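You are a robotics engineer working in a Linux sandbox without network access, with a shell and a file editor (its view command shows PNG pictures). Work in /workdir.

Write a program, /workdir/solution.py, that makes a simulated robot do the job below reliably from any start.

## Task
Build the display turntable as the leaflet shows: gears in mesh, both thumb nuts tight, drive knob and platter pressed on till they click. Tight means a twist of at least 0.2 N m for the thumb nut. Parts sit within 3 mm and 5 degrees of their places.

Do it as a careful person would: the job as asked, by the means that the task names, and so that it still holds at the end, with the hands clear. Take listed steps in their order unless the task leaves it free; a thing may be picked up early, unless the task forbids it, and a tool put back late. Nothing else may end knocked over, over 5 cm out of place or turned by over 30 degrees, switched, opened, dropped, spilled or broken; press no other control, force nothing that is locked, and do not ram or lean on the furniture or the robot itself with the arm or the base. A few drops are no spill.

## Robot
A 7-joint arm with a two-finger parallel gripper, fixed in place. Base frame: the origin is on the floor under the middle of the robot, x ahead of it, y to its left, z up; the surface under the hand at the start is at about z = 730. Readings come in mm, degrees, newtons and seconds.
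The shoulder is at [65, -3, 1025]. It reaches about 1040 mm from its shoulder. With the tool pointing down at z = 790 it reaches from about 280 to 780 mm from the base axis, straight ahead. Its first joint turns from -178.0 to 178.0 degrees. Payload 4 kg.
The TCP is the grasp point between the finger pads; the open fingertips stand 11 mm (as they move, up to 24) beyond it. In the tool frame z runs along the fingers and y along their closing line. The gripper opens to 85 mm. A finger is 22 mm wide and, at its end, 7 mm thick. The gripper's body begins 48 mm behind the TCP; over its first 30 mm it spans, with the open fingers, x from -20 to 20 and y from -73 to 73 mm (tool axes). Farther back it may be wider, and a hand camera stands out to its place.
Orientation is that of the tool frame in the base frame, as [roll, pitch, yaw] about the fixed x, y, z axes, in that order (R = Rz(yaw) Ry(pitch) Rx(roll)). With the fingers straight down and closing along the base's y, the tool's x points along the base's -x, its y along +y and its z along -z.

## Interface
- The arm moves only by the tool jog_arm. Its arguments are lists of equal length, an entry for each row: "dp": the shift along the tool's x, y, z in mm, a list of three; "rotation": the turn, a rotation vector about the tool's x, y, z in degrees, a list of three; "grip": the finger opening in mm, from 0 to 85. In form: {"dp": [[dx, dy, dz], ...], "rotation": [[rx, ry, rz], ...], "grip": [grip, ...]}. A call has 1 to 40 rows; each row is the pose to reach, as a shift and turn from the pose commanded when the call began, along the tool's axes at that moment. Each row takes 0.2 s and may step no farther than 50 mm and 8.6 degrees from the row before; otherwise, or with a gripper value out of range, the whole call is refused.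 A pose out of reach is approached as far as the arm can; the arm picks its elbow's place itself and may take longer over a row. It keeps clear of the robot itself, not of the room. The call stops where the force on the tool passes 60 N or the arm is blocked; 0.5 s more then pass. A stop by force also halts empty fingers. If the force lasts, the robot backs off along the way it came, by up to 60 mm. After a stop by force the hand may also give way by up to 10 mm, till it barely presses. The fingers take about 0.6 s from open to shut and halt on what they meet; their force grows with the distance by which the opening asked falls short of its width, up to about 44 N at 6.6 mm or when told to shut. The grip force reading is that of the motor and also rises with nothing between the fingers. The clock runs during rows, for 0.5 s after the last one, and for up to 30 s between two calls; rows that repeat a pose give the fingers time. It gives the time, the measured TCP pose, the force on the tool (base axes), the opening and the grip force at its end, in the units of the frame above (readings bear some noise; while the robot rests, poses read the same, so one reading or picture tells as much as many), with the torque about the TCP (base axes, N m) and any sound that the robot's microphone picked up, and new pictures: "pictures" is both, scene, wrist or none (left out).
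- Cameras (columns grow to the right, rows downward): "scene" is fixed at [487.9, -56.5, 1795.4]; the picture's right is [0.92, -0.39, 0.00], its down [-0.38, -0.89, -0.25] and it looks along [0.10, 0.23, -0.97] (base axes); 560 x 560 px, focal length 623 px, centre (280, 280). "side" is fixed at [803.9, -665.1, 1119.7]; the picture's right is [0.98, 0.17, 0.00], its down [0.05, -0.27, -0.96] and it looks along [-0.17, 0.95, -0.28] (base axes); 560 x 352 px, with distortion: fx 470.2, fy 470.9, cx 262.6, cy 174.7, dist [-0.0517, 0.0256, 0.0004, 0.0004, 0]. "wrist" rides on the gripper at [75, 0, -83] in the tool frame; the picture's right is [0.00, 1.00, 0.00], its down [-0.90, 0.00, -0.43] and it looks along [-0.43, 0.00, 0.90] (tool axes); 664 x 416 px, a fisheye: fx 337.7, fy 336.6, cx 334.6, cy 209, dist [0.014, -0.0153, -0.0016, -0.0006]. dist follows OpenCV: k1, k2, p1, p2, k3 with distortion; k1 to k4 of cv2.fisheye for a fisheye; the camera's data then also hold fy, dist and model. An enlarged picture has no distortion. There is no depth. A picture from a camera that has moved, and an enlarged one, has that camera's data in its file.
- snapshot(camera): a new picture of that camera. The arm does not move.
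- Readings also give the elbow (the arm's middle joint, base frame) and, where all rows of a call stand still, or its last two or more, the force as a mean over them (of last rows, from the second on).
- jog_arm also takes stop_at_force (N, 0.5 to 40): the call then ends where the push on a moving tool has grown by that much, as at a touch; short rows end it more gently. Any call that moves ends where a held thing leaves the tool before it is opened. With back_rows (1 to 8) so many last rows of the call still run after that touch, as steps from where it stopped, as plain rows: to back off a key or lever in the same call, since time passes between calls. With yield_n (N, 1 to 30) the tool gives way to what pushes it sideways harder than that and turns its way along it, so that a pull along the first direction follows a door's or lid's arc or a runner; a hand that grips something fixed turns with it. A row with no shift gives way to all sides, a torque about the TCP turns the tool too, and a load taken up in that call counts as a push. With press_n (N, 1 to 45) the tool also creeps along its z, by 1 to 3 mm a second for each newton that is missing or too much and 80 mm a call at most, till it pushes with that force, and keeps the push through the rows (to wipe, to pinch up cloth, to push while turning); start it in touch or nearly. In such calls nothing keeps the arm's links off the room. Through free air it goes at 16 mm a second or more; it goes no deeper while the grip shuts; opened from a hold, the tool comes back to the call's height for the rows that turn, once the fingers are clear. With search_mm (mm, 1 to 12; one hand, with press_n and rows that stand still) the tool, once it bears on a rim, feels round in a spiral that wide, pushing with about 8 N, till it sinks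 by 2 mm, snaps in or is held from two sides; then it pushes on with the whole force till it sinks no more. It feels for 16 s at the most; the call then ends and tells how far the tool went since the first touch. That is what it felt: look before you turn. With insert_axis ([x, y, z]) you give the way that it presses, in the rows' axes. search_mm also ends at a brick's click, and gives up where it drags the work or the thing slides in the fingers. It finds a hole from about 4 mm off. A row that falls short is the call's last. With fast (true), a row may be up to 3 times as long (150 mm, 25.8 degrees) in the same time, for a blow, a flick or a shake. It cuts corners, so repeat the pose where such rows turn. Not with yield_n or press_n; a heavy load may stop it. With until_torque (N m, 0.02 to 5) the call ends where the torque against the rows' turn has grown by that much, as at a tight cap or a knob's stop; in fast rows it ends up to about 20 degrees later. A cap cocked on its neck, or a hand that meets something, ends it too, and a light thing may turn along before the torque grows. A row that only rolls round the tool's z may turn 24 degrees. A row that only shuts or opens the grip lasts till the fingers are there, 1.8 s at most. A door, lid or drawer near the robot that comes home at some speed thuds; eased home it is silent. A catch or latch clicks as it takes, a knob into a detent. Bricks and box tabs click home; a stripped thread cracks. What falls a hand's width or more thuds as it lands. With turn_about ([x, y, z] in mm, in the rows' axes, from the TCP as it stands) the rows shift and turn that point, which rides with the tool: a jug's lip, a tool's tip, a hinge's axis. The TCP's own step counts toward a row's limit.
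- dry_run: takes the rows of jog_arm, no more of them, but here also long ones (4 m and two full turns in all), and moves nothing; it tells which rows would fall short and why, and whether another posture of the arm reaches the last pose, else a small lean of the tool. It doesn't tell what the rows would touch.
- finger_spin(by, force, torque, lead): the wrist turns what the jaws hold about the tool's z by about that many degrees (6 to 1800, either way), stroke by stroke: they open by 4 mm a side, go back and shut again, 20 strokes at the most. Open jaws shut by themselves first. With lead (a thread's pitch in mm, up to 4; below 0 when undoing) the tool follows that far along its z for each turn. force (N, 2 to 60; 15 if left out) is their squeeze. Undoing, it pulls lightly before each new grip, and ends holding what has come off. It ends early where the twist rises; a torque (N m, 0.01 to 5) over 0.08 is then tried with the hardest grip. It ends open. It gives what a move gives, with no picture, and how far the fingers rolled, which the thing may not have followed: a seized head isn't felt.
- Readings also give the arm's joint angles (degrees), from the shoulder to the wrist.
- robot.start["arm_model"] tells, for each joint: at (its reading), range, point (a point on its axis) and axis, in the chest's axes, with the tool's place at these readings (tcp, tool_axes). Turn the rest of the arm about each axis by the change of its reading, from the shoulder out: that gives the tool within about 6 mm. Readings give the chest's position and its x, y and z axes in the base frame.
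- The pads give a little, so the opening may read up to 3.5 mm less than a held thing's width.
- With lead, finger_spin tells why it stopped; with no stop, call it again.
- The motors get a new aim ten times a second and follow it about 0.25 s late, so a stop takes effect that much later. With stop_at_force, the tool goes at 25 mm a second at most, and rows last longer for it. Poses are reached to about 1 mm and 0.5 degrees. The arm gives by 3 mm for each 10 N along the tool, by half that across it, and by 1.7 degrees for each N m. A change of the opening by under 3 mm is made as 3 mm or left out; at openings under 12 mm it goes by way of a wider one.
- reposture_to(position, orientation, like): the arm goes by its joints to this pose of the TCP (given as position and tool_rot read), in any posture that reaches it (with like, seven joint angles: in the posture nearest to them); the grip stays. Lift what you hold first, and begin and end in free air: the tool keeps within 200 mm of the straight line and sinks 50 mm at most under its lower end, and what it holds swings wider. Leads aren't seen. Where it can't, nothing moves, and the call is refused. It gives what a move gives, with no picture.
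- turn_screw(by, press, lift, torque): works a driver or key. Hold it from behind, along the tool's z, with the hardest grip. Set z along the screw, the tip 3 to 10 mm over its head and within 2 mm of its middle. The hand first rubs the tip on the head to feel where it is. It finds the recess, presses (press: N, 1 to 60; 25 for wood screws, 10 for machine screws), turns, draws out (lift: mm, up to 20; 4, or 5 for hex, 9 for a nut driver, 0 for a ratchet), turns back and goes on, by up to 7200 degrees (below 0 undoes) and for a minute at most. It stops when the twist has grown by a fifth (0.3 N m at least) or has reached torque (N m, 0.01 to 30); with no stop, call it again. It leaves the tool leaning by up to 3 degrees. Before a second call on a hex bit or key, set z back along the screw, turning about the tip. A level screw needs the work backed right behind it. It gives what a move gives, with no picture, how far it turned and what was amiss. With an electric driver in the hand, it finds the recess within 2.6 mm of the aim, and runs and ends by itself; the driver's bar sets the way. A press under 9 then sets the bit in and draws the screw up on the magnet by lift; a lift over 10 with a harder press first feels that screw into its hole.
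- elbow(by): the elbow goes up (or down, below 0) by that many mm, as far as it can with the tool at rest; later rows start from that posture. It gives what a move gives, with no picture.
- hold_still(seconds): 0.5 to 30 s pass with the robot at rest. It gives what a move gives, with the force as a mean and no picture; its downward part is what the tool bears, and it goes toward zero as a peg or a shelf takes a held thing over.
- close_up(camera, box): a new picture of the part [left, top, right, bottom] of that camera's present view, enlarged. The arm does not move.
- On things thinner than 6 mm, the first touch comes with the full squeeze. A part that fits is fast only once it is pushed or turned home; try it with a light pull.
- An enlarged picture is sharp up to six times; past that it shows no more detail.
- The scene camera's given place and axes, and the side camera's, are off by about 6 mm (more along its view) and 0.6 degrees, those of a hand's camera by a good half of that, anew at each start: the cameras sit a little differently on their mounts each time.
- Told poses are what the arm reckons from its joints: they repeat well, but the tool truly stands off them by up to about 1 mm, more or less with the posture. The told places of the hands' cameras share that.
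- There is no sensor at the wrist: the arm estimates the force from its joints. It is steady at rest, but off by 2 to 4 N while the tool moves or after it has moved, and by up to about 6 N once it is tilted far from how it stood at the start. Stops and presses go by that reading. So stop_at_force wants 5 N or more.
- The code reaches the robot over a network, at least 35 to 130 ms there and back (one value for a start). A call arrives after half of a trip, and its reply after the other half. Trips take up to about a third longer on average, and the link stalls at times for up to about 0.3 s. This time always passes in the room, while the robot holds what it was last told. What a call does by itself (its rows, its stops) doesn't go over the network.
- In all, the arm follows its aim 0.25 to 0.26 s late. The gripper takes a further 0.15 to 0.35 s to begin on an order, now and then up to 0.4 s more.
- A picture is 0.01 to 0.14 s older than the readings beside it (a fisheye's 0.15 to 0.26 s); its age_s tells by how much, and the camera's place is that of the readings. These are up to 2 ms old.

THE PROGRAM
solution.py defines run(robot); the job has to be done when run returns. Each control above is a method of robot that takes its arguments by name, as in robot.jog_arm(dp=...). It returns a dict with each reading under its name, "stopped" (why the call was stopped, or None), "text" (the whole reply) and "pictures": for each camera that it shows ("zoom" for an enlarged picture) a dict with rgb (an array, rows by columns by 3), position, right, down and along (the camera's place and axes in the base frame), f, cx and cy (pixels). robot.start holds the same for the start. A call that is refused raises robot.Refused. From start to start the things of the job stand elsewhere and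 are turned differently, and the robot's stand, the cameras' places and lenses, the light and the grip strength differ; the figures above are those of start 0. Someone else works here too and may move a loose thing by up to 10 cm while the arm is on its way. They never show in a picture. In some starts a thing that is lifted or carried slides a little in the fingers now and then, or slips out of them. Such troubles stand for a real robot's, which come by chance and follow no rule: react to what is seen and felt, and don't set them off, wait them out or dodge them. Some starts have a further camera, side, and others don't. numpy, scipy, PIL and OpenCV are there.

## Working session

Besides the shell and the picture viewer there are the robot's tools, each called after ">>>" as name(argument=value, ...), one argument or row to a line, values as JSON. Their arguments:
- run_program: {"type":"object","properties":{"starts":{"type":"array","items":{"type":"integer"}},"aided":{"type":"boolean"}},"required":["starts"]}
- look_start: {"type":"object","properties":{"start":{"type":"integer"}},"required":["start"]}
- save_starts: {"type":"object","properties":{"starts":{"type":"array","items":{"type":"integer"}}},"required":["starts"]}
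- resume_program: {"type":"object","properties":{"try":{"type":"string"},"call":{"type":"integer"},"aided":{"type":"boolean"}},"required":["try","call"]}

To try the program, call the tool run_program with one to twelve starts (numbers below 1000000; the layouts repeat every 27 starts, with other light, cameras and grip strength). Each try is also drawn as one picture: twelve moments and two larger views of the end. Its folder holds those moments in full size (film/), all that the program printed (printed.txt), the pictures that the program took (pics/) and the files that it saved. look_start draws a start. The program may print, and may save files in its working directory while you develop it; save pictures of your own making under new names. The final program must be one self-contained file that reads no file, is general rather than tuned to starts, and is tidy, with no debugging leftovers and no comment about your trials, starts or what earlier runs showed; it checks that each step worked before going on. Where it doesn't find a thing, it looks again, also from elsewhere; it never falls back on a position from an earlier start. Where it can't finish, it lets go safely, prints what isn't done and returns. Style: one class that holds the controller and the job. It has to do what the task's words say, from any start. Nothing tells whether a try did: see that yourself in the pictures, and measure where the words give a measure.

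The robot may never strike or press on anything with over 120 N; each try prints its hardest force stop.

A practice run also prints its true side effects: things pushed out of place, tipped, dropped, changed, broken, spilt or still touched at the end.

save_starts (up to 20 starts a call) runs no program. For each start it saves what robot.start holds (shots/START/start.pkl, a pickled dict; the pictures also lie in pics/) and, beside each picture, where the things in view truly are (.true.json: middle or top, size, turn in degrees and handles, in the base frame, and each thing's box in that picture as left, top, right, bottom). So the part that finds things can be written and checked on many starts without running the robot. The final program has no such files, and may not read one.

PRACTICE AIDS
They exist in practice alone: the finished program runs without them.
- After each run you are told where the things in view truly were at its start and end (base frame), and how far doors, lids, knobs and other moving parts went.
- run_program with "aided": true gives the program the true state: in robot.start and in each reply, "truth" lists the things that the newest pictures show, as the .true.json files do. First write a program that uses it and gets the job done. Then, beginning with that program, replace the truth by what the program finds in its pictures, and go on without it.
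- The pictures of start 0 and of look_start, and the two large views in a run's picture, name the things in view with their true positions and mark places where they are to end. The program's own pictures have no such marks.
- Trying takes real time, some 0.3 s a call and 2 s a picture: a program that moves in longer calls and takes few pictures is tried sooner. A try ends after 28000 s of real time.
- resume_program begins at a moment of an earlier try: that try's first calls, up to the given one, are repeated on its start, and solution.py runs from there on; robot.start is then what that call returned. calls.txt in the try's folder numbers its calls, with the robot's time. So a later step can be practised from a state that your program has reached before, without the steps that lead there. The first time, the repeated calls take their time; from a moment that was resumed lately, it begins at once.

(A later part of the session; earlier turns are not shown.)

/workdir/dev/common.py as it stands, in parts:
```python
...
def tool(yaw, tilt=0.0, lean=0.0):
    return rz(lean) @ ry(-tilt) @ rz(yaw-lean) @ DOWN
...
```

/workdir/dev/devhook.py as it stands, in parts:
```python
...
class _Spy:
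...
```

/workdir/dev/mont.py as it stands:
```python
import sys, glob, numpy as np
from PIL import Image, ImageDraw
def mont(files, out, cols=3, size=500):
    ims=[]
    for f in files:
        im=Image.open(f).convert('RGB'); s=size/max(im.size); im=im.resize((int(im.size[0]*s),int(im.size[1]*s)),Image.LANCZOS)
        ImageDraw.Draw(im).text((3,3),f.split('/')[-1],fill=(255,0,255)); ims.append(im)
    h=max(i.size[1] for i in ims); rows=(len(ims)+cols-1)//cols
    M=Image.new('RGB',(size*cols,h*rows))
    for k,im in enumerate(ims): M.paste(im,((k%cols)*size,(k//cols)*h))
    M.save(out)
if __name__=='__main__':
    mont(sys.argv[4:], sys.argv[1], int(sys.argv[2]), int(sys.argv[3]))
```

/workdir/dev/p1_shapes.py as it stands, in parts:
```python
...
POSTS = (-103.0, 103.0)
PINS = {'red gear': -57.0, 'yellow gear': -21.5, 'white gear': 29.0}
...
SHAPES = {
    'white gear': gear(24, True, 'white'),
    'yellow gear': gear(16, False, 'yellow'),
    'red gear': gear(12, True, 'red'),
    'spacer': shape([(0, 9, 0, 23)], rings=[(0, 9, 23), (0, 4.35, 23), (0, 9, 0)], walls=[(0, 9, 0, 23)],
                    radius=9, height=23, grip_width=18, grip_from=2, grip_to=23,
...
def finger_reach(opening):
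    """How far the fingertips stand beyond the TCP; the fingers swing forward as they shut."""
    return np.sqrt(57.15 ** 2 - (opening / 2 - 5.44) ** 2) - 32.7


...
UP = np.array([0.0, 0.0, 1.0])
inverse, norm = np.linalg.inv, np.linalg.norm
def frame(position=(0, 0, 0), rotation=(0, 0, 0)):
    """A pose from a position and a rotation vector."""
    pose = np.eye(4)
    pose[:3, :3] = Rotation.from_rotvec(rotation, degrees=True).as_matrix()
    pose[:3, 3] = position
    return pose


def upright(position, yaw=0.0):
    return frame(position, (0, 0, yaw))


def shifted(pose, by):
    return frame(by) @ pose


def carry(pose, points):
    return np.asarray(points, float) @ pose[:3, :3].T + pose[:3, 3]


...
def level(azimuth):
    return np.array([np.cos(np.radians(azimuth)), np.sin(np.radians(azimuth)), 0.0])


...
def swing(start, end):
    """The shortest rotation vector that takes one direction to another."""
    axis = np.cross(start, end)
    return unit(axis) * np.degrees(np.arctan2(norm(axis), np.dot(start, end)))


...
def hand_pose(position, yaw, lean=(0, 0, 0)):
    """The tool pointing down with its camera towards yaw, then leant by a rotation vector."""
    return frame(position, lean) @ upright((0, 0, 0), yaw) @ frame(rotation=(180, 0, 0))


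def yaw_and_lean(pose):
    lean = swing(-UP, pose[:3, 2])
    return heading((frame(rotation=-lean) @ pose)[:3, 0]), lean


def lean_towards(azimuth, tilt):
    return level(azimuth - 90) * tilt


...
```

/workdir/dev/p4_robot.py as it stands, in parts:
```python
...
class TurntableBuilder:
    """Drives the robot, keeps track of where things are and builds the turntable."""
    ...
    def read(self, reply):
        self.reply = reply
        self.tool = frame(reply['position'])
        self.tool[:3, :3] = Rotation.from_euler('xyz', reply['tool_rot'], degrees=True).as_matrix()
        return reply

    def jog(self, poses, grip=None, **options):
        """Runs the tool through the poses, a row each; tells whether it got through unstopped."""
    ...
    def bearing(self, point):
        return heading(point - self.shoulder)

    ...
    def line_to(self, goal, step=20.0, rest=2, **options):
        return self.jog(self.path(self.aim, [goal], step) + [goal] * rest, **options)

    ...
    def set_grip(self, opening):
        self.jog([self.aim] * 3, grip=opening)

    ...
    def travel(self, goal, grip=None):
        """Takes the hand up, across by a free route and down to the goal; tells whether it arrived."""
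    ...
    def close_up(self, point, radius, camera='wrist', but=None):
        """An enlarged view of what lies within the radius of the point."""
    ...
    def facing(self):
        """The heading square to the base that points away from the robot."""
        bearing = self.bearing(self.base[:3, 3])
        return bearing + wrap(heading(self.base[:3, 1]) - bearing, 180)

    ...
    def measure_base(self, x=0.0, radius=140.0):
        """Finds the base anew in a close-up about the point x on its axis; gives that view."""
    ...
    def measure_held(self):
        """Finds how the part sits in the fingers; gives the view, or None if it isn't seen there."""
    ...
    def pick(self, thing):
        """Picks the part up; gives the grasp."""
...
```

View /tmp/leaf.png

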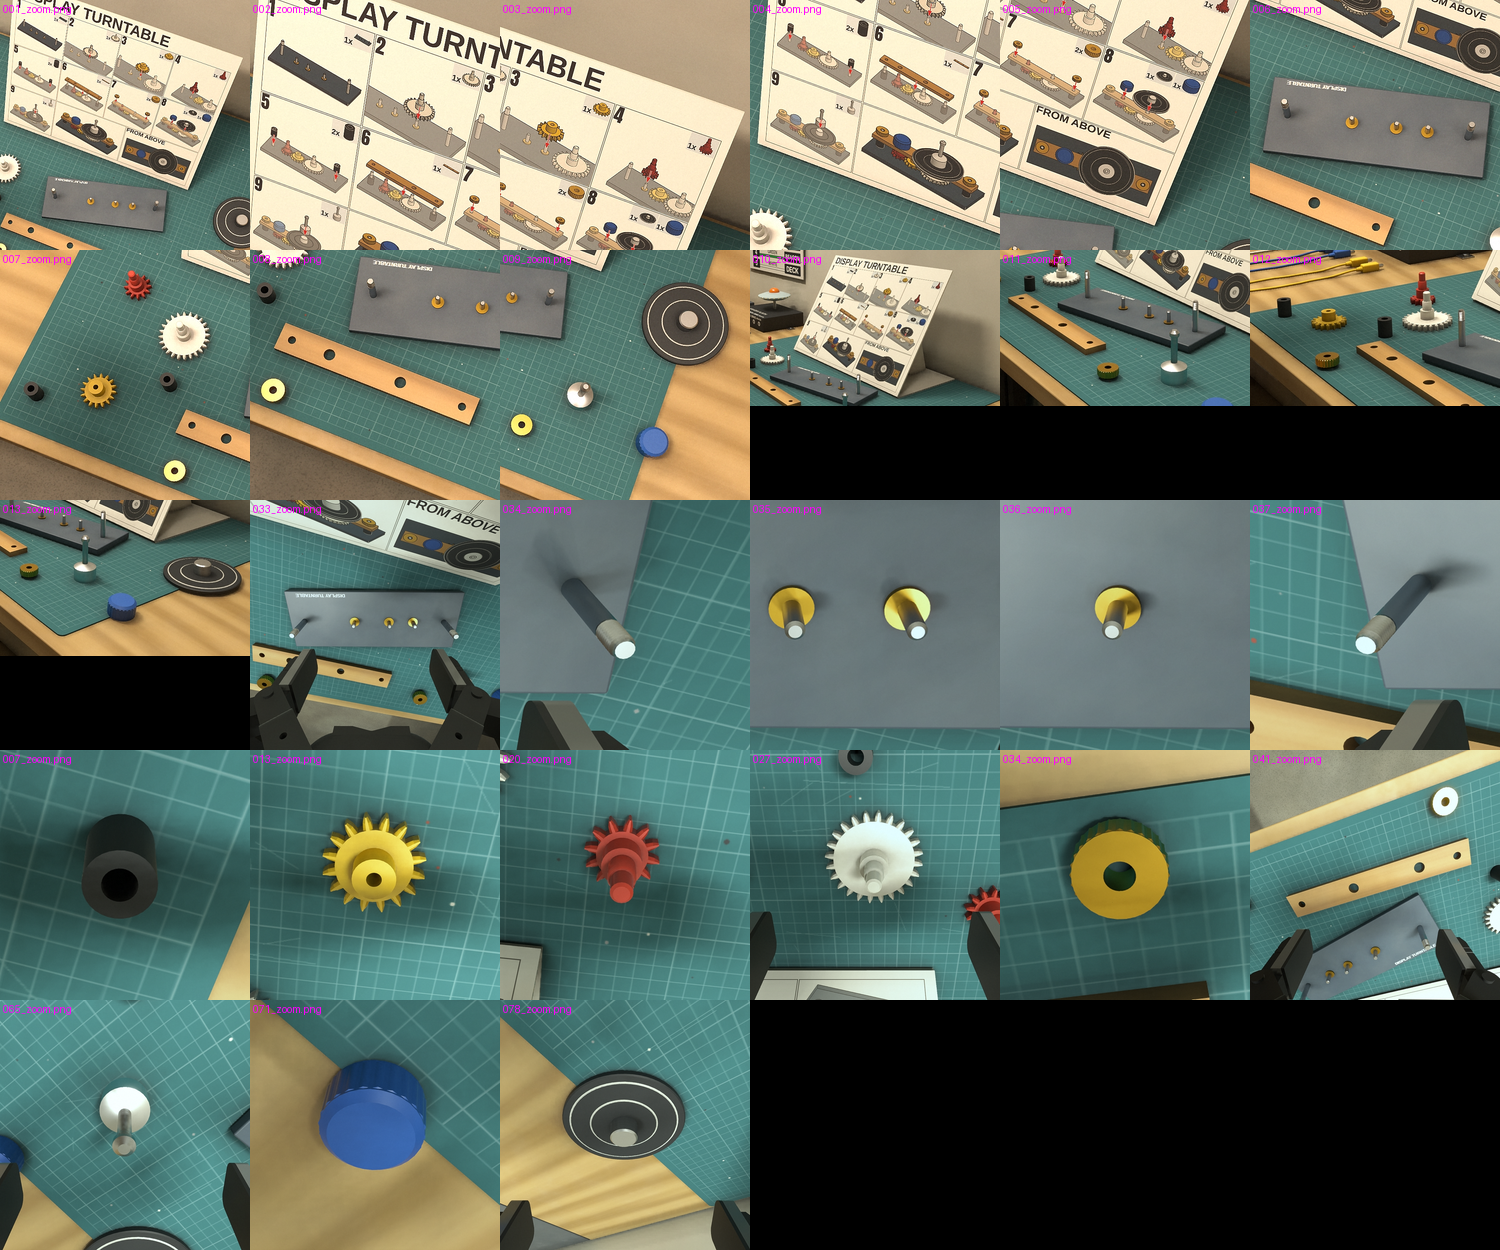

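```bash
cd /workdir && python3 dev/mont.py /tmp/leaf.png 2 800 runs/002_start0/pics/00{4,5}_zoom.png
```

```text
(no output)
```

View /tmp/leaf.png

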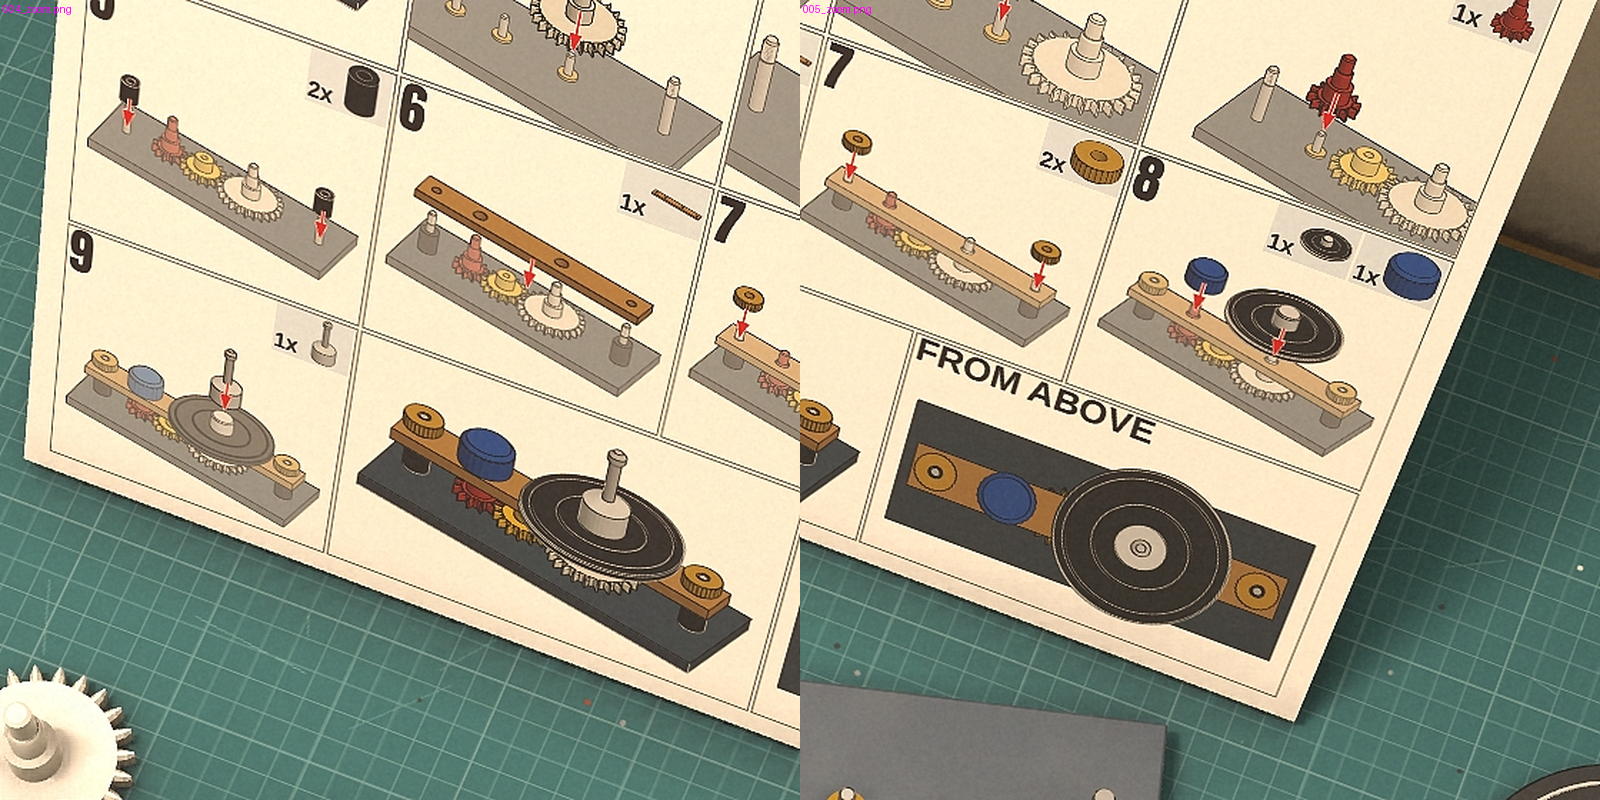

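```bash
cd /workdir && cat > /tmp/lay.py <<'E'
import json,glob,pickle,numpy as np
for s in range(20):
    T={}
    things=[]
    for f in glob.glob(f'shots/{s}/pics/000_*.true.json'):
        for t in json.load(open(f))['things']:
            k=(t['name'],tuple(t['centre']))
            if k not in T: T[k]=t; things.append(t)
    st=pickle.load(open(f'shots/{s}/start.pkl','rb'))
    m=st['arm_model']; sh=np.array([*m['point'][0][:2],m['point'][1][2]])+st['chest position']
    b=[t for t in things if t['name']=='turntable base']
    L=[t for t in things if t['name']=='leaflet']
    out=f'{s:2d} sh {np.round(sh)} '
    if b:
        b=b[0]; a=np.radians(b['yaw']); c=np.array(b['centre'][:2])
        P=[c+x*np.array([np.cos(a),np.sin(a)]) for x in (-103,103)]
        out+=f"base {c} yaw {b['yaw']} z {b['foot_top_z'][0]} posts {[int(np.linalg.norm(p-sh[:2])) for p in P]} brg {np.degrees(np.arctan2(*(c-sh[:2])[::-1])):.0f}"
        if L:
            l=L[0]; a=np.radians(l['yaw']); n=np.array([-np.sin(a),np.cos(a)]); foot=np.array(l['centre'][:2])-96.5*n
            out+=f" leaf yaw {l['yaw']} post-foot {[int((foot-p)@n) for p in P]}"
    far=[(t['name'][:7],int(np.linalg.norm(np.array(t['centre'][:2])-sh[:2]))) for t in things if t['name'] in ('red gear','yellow gear','white gear','spacer','bridge bar','thumb nut','drive knob','platter','model mount')]
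    out+=f' n={len(far)} far {[f for f in far if f[1]>700]} near {[f for f in far if f[1]<380]}'
    print(out)
E
python3 /tmp/lay.py
```

```text
 0 sh [  60.    0. 1025.] base [647. 270.] yaw 150.0 z 732.0 posts [710, 592] brg 25 n=11 far [('drive k', 719), ('platter', 836)] near []
 1 sh [  60.    0. 1025.] base [529. 418.] yaw 134.0 z 732.0 posts [640, 632] brg 42 n=11 far [('yellow ', 761), ('thumb n', 738)] near []
 2 sh [  60.    0. 1025.] base [451. 238.] yaw -42.0 z 732.0 posts [439, 497] brg 31 leaf yaw -45.0 post-foot [110, 99] n=11 far [('model m', 711)] near [('red gea', 341), ('yellow ', 284)]
 3 sh [  60.    0. 1025.] base [595. 405.] yaw -36.0 z 732.0 posts [648, 707] brg 37 n=11 far [('red gea', 788), ('model m', 870), ('platter', 782)] near []
 4 sh [  60.    0. 1025.] base [516. 141.] yaw -85.0 z 732.0 posts [509, 466] brg 17 leaf yaw -91.0 post-foot [86, 65] n=11 far [] near [('bridge ', 366), ('drive k', 355)]
 5 sh [  60.    0. 1025.] base [522. 347.] yaw -40.0 z 732.0 posts [563, 609] brg 37 n=11 far [('model m', 882), ('thumb n', 736)] near []
 6 sh [  60.    0. 1025.] base [601. 340.] yaw -41.0 z 732.0 posts [617, 676] brg 32 n=11 far [('yellow ', 792), ('model m', 909), ('drive k', 717), ('platter', 714)] near []
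 7 sh [  60.    0. 1025.] base [592. 338.] yaw -43.0 z 732.0 posts [612, 663] brg 32 n=11 far [('white g', 792), ('platter', 738)] near []
 8 sh [  60.   -0. 1025.] base [534. 401.] yaw -43.0 z 732.0 posts [617, 641] brg 40 leaf yaw -47.0 post-foot [83, 68] n=11 far [('red gea', 843), ('model m', 726), ('thumb n', 845)] near []
 9 sh [  60.   -0. 1025.] base [616.  44.] yaw -89.0 z 732.0 posts [573, 560] brg 5 leaf yaw -90.0 post-foot [78, 74] n=11 far [('model m', 759)] near []
10 sh [  60.    0. 1025.] base [540. 268.] yaw 135.0 z 732.0 posts [586, 530] brg 29 leaf yaw -46.0 post-foot [76, 79] n=11 far [('red gea', 724), ('platter', 713)] near [('spacer', 367)]
11 sh [  60.    0. 1025.] base [502. 348.] yaw -49.0 z 732.0 posts [566, 576] brg 38 leaf yaw -42.0 post-foot [72, 97] n=11 far [('model m', 819), ('drive k', 862)] near []
12 sh [  60.    0. 1025.] base [565. 283.] yaw -35.0 z 732.0 posts [542, 630] brg 29 leaf yaw -45.0 post-foot [111, 75] n=11 far [] near []
13 sh [  60.    0. 1025.] base [471. 437.] yaw -50.0 z 732.0 posts [620, 596] brg 47 n=11 far [('spacer', 719)] near []
14 sh [  60.    0. 1025.] base [520. 315.] yaw -55.0 z 732.0 posts [565, 567] brg 34 leaf yaw -44.0 post-foot [67, 106] n=11 far [('drive k', 816), ('platter', 718)] near []
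15 sh [  60.    0. 1025.] base [543. 359.] yaw -50.0 z 732.0 posts [604, 616] brg 37 n=11 far [('thumb n', 713), ('platter', 843)] near []
16 sh [  60.   -0. 1025.] base [604. 336.] yaw -39.0 z 732.0 posts [613, 680] brg 32 n=11 far [('spacer', 783), ('model m', 888), ('platter', 765)] near []
17 sh [  60.   -0. 1025.] base [643. 283.] yaw -45.0 z 732.0 posts [622, 688] brg 26 leaf yaw -47.0 post-foot [88, 81] n=11 far [('drive k', 740), ('platter', 773)] near []
18 sh [  60.    0. 1025.] base [587. 412.] yaw -45.0 z 732.0 posts [664, 689] brg 38 n=11 far [('white g', 711), ('spacer', 858), ('model m', 989), ('platter', 722)] near []
19 sh [  60.    0. 1025.] base [557. 427.] yaw -35.0 z 732.0 posts [637, 688] brg 41 n=11 far [('yellow ', 717), ('model m', 892), ('thumb n', 831), ('platter', 705)] near []
```

```bash
cd /workdir && cat > dev/e6.py <<'E'
def run(robot):
    b = TurntableBuilder(_Spy(robot))
    b.lenses = {'wrist': b.robot.snapshot(camera='wrist')['pictures']['wrist'], 'scene': b.robot.snapshot(camera='scene')['pictures']['scene']}
    b.corrections['wrist'] = frame((1.45,2.91,-12.08),(0.03,0.02,-0.30))
    b.base = upright((646.5,270.5,732.16),150); b.mat_z=732.16
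    b.leaflet = upright((738,448,732), -45) @ frame((0, -96.5, 0), (-27, 0, 0))
    b.fitted=[(k,frame((PINS[k],0,14))) for k in PINS]+[('spacer',frame((x,0,12))) for x in POSTS]+[('bridge bar',frame((0,0,35))),('thumb nut',frame((-103,0,45)))]
    S=lambda k,x,y: SimpleNamespace(kind=k,pose=upright((x,y,732)))
    b.loose=[S('thumb nut',641,88),S('drive knob',779,5),S('platter',887,126),S('model mount',721,92)]
    b.grip=36
    print(b.robot.start.keys())
    def spin(**kw):
        b.read(b.robot.finger_spin(**kw)); b.aim=b.tool.copy(); b.grip=36
        b.note('spun', inverse(b.base) @ b.tool); print(b.reply['text']); print([k for k in b.reply])
    yaw=b.facing()
    at=lambda x,z,yaw: hand_pose(carry(b.base,(x,0,z)),yaw)
    b.line_to(at(-103,130,yaw)); b.line_to(at(-103,48+finger_reach(26),yaw),step=8,stop_at_force=8)
    spin(by=720,torque=0.35,lead=1.25)
    b.robot.close_up(camera='wrist',box=[250,100,420,300])
    # own test of the twist
    b.set_grip(0); b.read(b.robot.hold_still(seconds=0.5)); print(b.reply['torque'])
    for k in range(4):
        b.jog([b.aim@upright((0,0,0),a) for a in np.arange(1,3)*0.25],until_torque=0.3); print(b.reply['torque'], b.reply['tool_rot'])
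    b.set_grip(36); print(b.reply['torque'], b.reply['tool_rot'])
    b.line_to(shifted(b.aim, UP*70), step=15)
    def tool_for(x, z, yaw, dx=0):
        t = hand_pose((0,0,0), yaw); t = frame(rotation=swing((t @ b.held.pose)[:3,2], UP)) @ t
        return shifted(t, carry(b.base, (x,0,z)) - (t @ b.held.pose)[:3,3] - level(yaw)*dx)
    def bring(kind, x, mouth, seat, force=8, dx=55):
        thing = [t for t in b.loose if t.kind == kind][0]
        plan=b.pick(thing)
        if plan.tilt>0:
            b.measure_held()
            spot=np.array([480,300,732.2]); yw=b.bearing(spot)
            t=hand_pose((0,0,0),yw,lean_towards(yw,plan.tilt)); t = frame(rotation=swing((t @ b.held.pose)[:3,2], UP)) @ t
            t=shifted(t, spot-(t@b.held.pose)[:3,3])
            b.travel(shifted(t,UP*10)); b.line_to(shifted(t,-UP*1),step=1.5,rest=1,stop_at_force=8)
            thing=SimpleNamespace(kind=kind,pose=b.tool@b.held.pose); b.set_grip(plan.opening); b.held=None; b.loose.append(thing)
            b.line_to(shifted(b.aim,UP*50-b.aim[:3,2]*20))
            b.pick(thing)
        b.travel(tool_for(x, mouth+25, yaw, dx))
        b.measure_held(); b.measure_base(0, 140)
        b.line_to(tool_for(x,mouth+15, yaw), rest=0)
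        b.line_to(tool_for(x,mouth+4, yaw), step=10, rest=3)
        b.note('hover', inverse(b.base) @ b.tool @ b.held.pose)
        b.line_to(tool_for(x,seat, yaw), step=1.5, rest=1, stop_at_force=force)
        b.note('down', inverse(b.base) @ b.tool @ b.held.pose); print(b.reply['text'])
    def release(kind, x, seat):
        b.set_grip(SHAPES[kind].grip_width+9); b.held=None; b.fitted.append((kind, frame((x,0,seat))))
        b.line_to(shifted(b.aim, UP*70), step=15)
    bring('thumb nut', 103, 57, 45)
    spin(by=1800,torque=0.35,lead=1.25,force=10)
    spin(by=1800,torque=0.35,lead=1.0,force=10)
    b.line_to(at(103,47+finger_reach(26),yaw_and_lean(b.aim)[0]))
    spin(by=1800,torque=0.35,lead=0.5,force=10)
    release('thumb nut',103,44)
    for kind,x,mouth,dx in (('drive knob',-57,58,55),('platter',29,58,85)):
        bring(kind,x,mouth,44,dx=dx)
        for k in range(9):
            b.jog([shifted(b.aim,-UP*0.75),shifted(b.aim,-UP*1.5)]+[shifted(b.aim,-UP*1.5)]*2)
            b.note('press', inverse(b.base) @ b.tool @ b.held.pose, b.reply['force'])
            if b.reply['force'][2]>35: break
        print([k for k in b.reply])
        b.measure_held()
        b.line_to(shifted(b.tool,UP*0.0))
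        release(kind,x,47)
    bring('model mount',29,69,48)
    release('model mount',29,53)
    b.robot.snapshot(camera='wrist'); b.robot.close_up(camera='side',box=[150,150,400,350])
E
cat dev/p1_shapes.py dev/p2_vision.py dev/p4_robot.py dev/devhook.py dev/e6.py > solution.py
```

```text
(no output)
```

>>> resume_program(
  try="008_start0",
  call=115,
  aided=true,
)

```text
start 0: the program ran to its end; ended at 744 s after 121 calls; force stops 0; side effects: none; picture: runs/009_start0/film.png
truly, at the start (base frame, mm): turntable base middle [647.0, 270.0, 760.0], turned 150.0 degrees; red gear middle [456.0, 512.0, 754.0], turned 70.0 degrees; yellow gear middle [363.0, 398.0, 742.0], turned -141.0 degrees; white gear middle [487.0, 425.0, 754.0], turned -141.0 degrees; bridge bar middle [527.0, 237.0, 736.0], turned -45.0 degrees; spacer middle [290.0, 426.0, 743.0], turned -159.0 degrees; spacer middle [447.0, 372.0, 743.0], turned 82.0 degrees; model mount middle [721.0, 92.0, 765.0], turned 86.0 degrees; thumb nut middle [414.0, 263.0, 738.0], turned 11.0 degrees; thumb nut middle [641.0, 88.0, 738.0], turned -140.0 degrees; drive knob middle [779.0, 5.0, 742.0], turned -111.0 degrees; platter middle [887.0, 126.0, 743.0], turned 170.0 degrees; yellow lead middle [227.0, 587.0, 732.0]; yellow plug middle [328.0, 660.0, 736.0], turned -45.0 degrees; yellow plug middle [299.0, 688.0, 736.0], turned -45.0 degrees; blue lead middle [152.0, 661.0, 732.0]
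truly, at the end (base frame, mm): turntable base middle [647.0, 270.0, 760.0], turned 150.0 degrees; red gear middle [696.0, 242.0, 768.0], turned 82.0 degrees; yellow gear middle [666.0, 260.0, 756.0], turned -146.0 degrees; white gear middle [622.0, 285.0, 768.0], turned -126.0 degrees; bridge bar middle [647.0, 271.0, 771.0], turned 150.0 degrees; spacer middle [736.0, 218.0, 755.0], turned -161.0 degrees; spacer middle [558.0, 323.0, 755.0], turned 96.0 degrees; model mount middle [622.0, 285.0, 818.0], turned 138.0 degrees; thumb nut middle [736.0, 218.0, 782.0], turned 16.0 degrees; thumb nut middle [559.0, 323.0, 782.0], turned -123.0 degrees; drive knob middle [696.0, 242.0, 788.0], turned -52.0 degrees; platter middle [622.0, 285.0, 791.0], turned -140.0 degrees; leaflet middle [738.0, 448.0, 865.0], turned -45.0 degrees
q[21, 57, -14, 60, 14, 64, 25] t717.5  
  #105 jog_arm dp=7 grip=33.00 -> [624.1, 286.5, 881.3] F[1.4, -0.8, -2.3] Tz-0.02 w33.7 q[21, 53, -14, 56, 13, 72, 26] t719.5  
[105] plan model mount 7.91 0 41.25 48
  #106 jog_arm dp=11 grip=48.00 -> [721.2, 91.9, 839.6] F[0.6, -1.3, -2.1] Tz0.1 w48.5 q[7, 60, -3, 46, 3, 74, -2] t722.3  
[107] loose model mount <(722.25 92.49 731.44 | yaw -0.00 tip -1.43 -0.25) sup 0.81 n 172>
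  #108 jog_arm dp=3 grip=48.00 -> [721.4, 92.7, 789.0] F[0.7, -1.6, -0.4] Tz0.16 w48.5 q[7, 62, -3, 51, 3, 66, -2] t723.7  
  #109 jog_arm dp=10 grip=48.00 stop_at_force=8 -> [721.8, 91.9, 759.1] F[1.5, -0.3, 2.0] Tz0.05 w48.5 q[7, 64, -3, 52, 3, 62, -2] t726.2  
  #110 jog_arm dp=3 grip=0.00 -> [721.8, 91.9, 759.1] F[1.4, 0.1, 1.9] Tz0.06 w31.3 q[7, 64, -3, 52, 3, 62, -2] t727.8  
  #111 jog_arm dp=7 grip=0.00 -> [721.6, 92.1, 838.8] F[1.1, 1.3, -1.0] Tz0.1 w31.3 q[7, 59, -3, 48, 3, 71, -2] t729.9  
  #112 jog_arm dp=11 grip=0.00 -> [594.9, 237.9, 853.2] F[-1.8, -1.4, -0.6] Tz0.12 w31.3 q[16, 48, -15, 71, 13, 62, 27] t732.6  
[113] held model mount <(594.53 237.42 824.69 | yaw 52.10 tip -0.41 -1.17) sup 0.72 n 134> (-0.65 -0.18 28.50 | yaw 7.71 tip 1.12 -0.43) (-0.15 0.00 27.67 | yaw 7.70 tip 0.06 -0.06)
[114] base <(646.98 270.74 732.16 | yaw 149.88 tip 0.00 0.00) sup 1.00 n 72>
  #115 jog_arm dp=3 grip=0.00 -> [622.5, 286.6, 844.5] F[0.9, -0.3, -1.7] Tz0.1 w31.3 q[22, 56, -14, 56, 13, 70, 25] t734.2  
  #116 jog_arm dp=5 grip=0.00 -> [622.7, 286.8, 833.7] F[-0.1, -0.2, -2.4] Tz0.19 w31.3 q[22, 56, -14, 57, 13, 69, 25] t735.8  
[116] hover (29.15 -0.42 73.06 | yaw -97.89 tip -0.23 -0.18)
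  #117 jog_arm dp=18 grip=0.00 stop_at_force=8 -> [623.5, 287.6, 812.5] F[1.3, -0.7, 3.2] Tz0.1 w31.3 q[22, 58, -14, 58, 13, 66, 25] t739.9  
[117] down (28.76 -1.71 51.85 | yaw -97.88 tip -0.03 0.22)
clock: 739.9
position: [623.5, 287.6, 812.5]
tool_rot: [179.6, 0.9, 59.7]
force: [1.3, -0.7, 3.2]
torque: [0.05, 0.13, 0.1]
opening: 31.3
grasp_force: 43.5
joint angles: [21.6, 57.6, -13.7, 58.3, 13.4, 66.0, 25.0]
elbow: [391.9, 125.8, 1251.9]
joints allow a turn about the tool's z of: [230.0, -170.0]
chest position: [-0.2, -0.1, 1024.7]
chest axes: [[1.0, 0.0, 0.0001], [0.0, 1.0, 0.0], [-0.0001, 0.0, 1.0]]
  #118 jog_arm dp=3 grip=41.00 -> [623.4, 287.5, 812.5] F[1.1, -0.6, -2.2] Tz0.11 w41.1 q[22, 58, -14, 58, 13, 66, 25] t741.7  
  #119 jog_arm dp=7 grip=41.00 -> [622.2, 286.8, 879.4] F[0.2, -1.0, -3.8] Tz0.11 w41.1 q[22, 54, -14, 54, 13, 75, 26] t743.6
```

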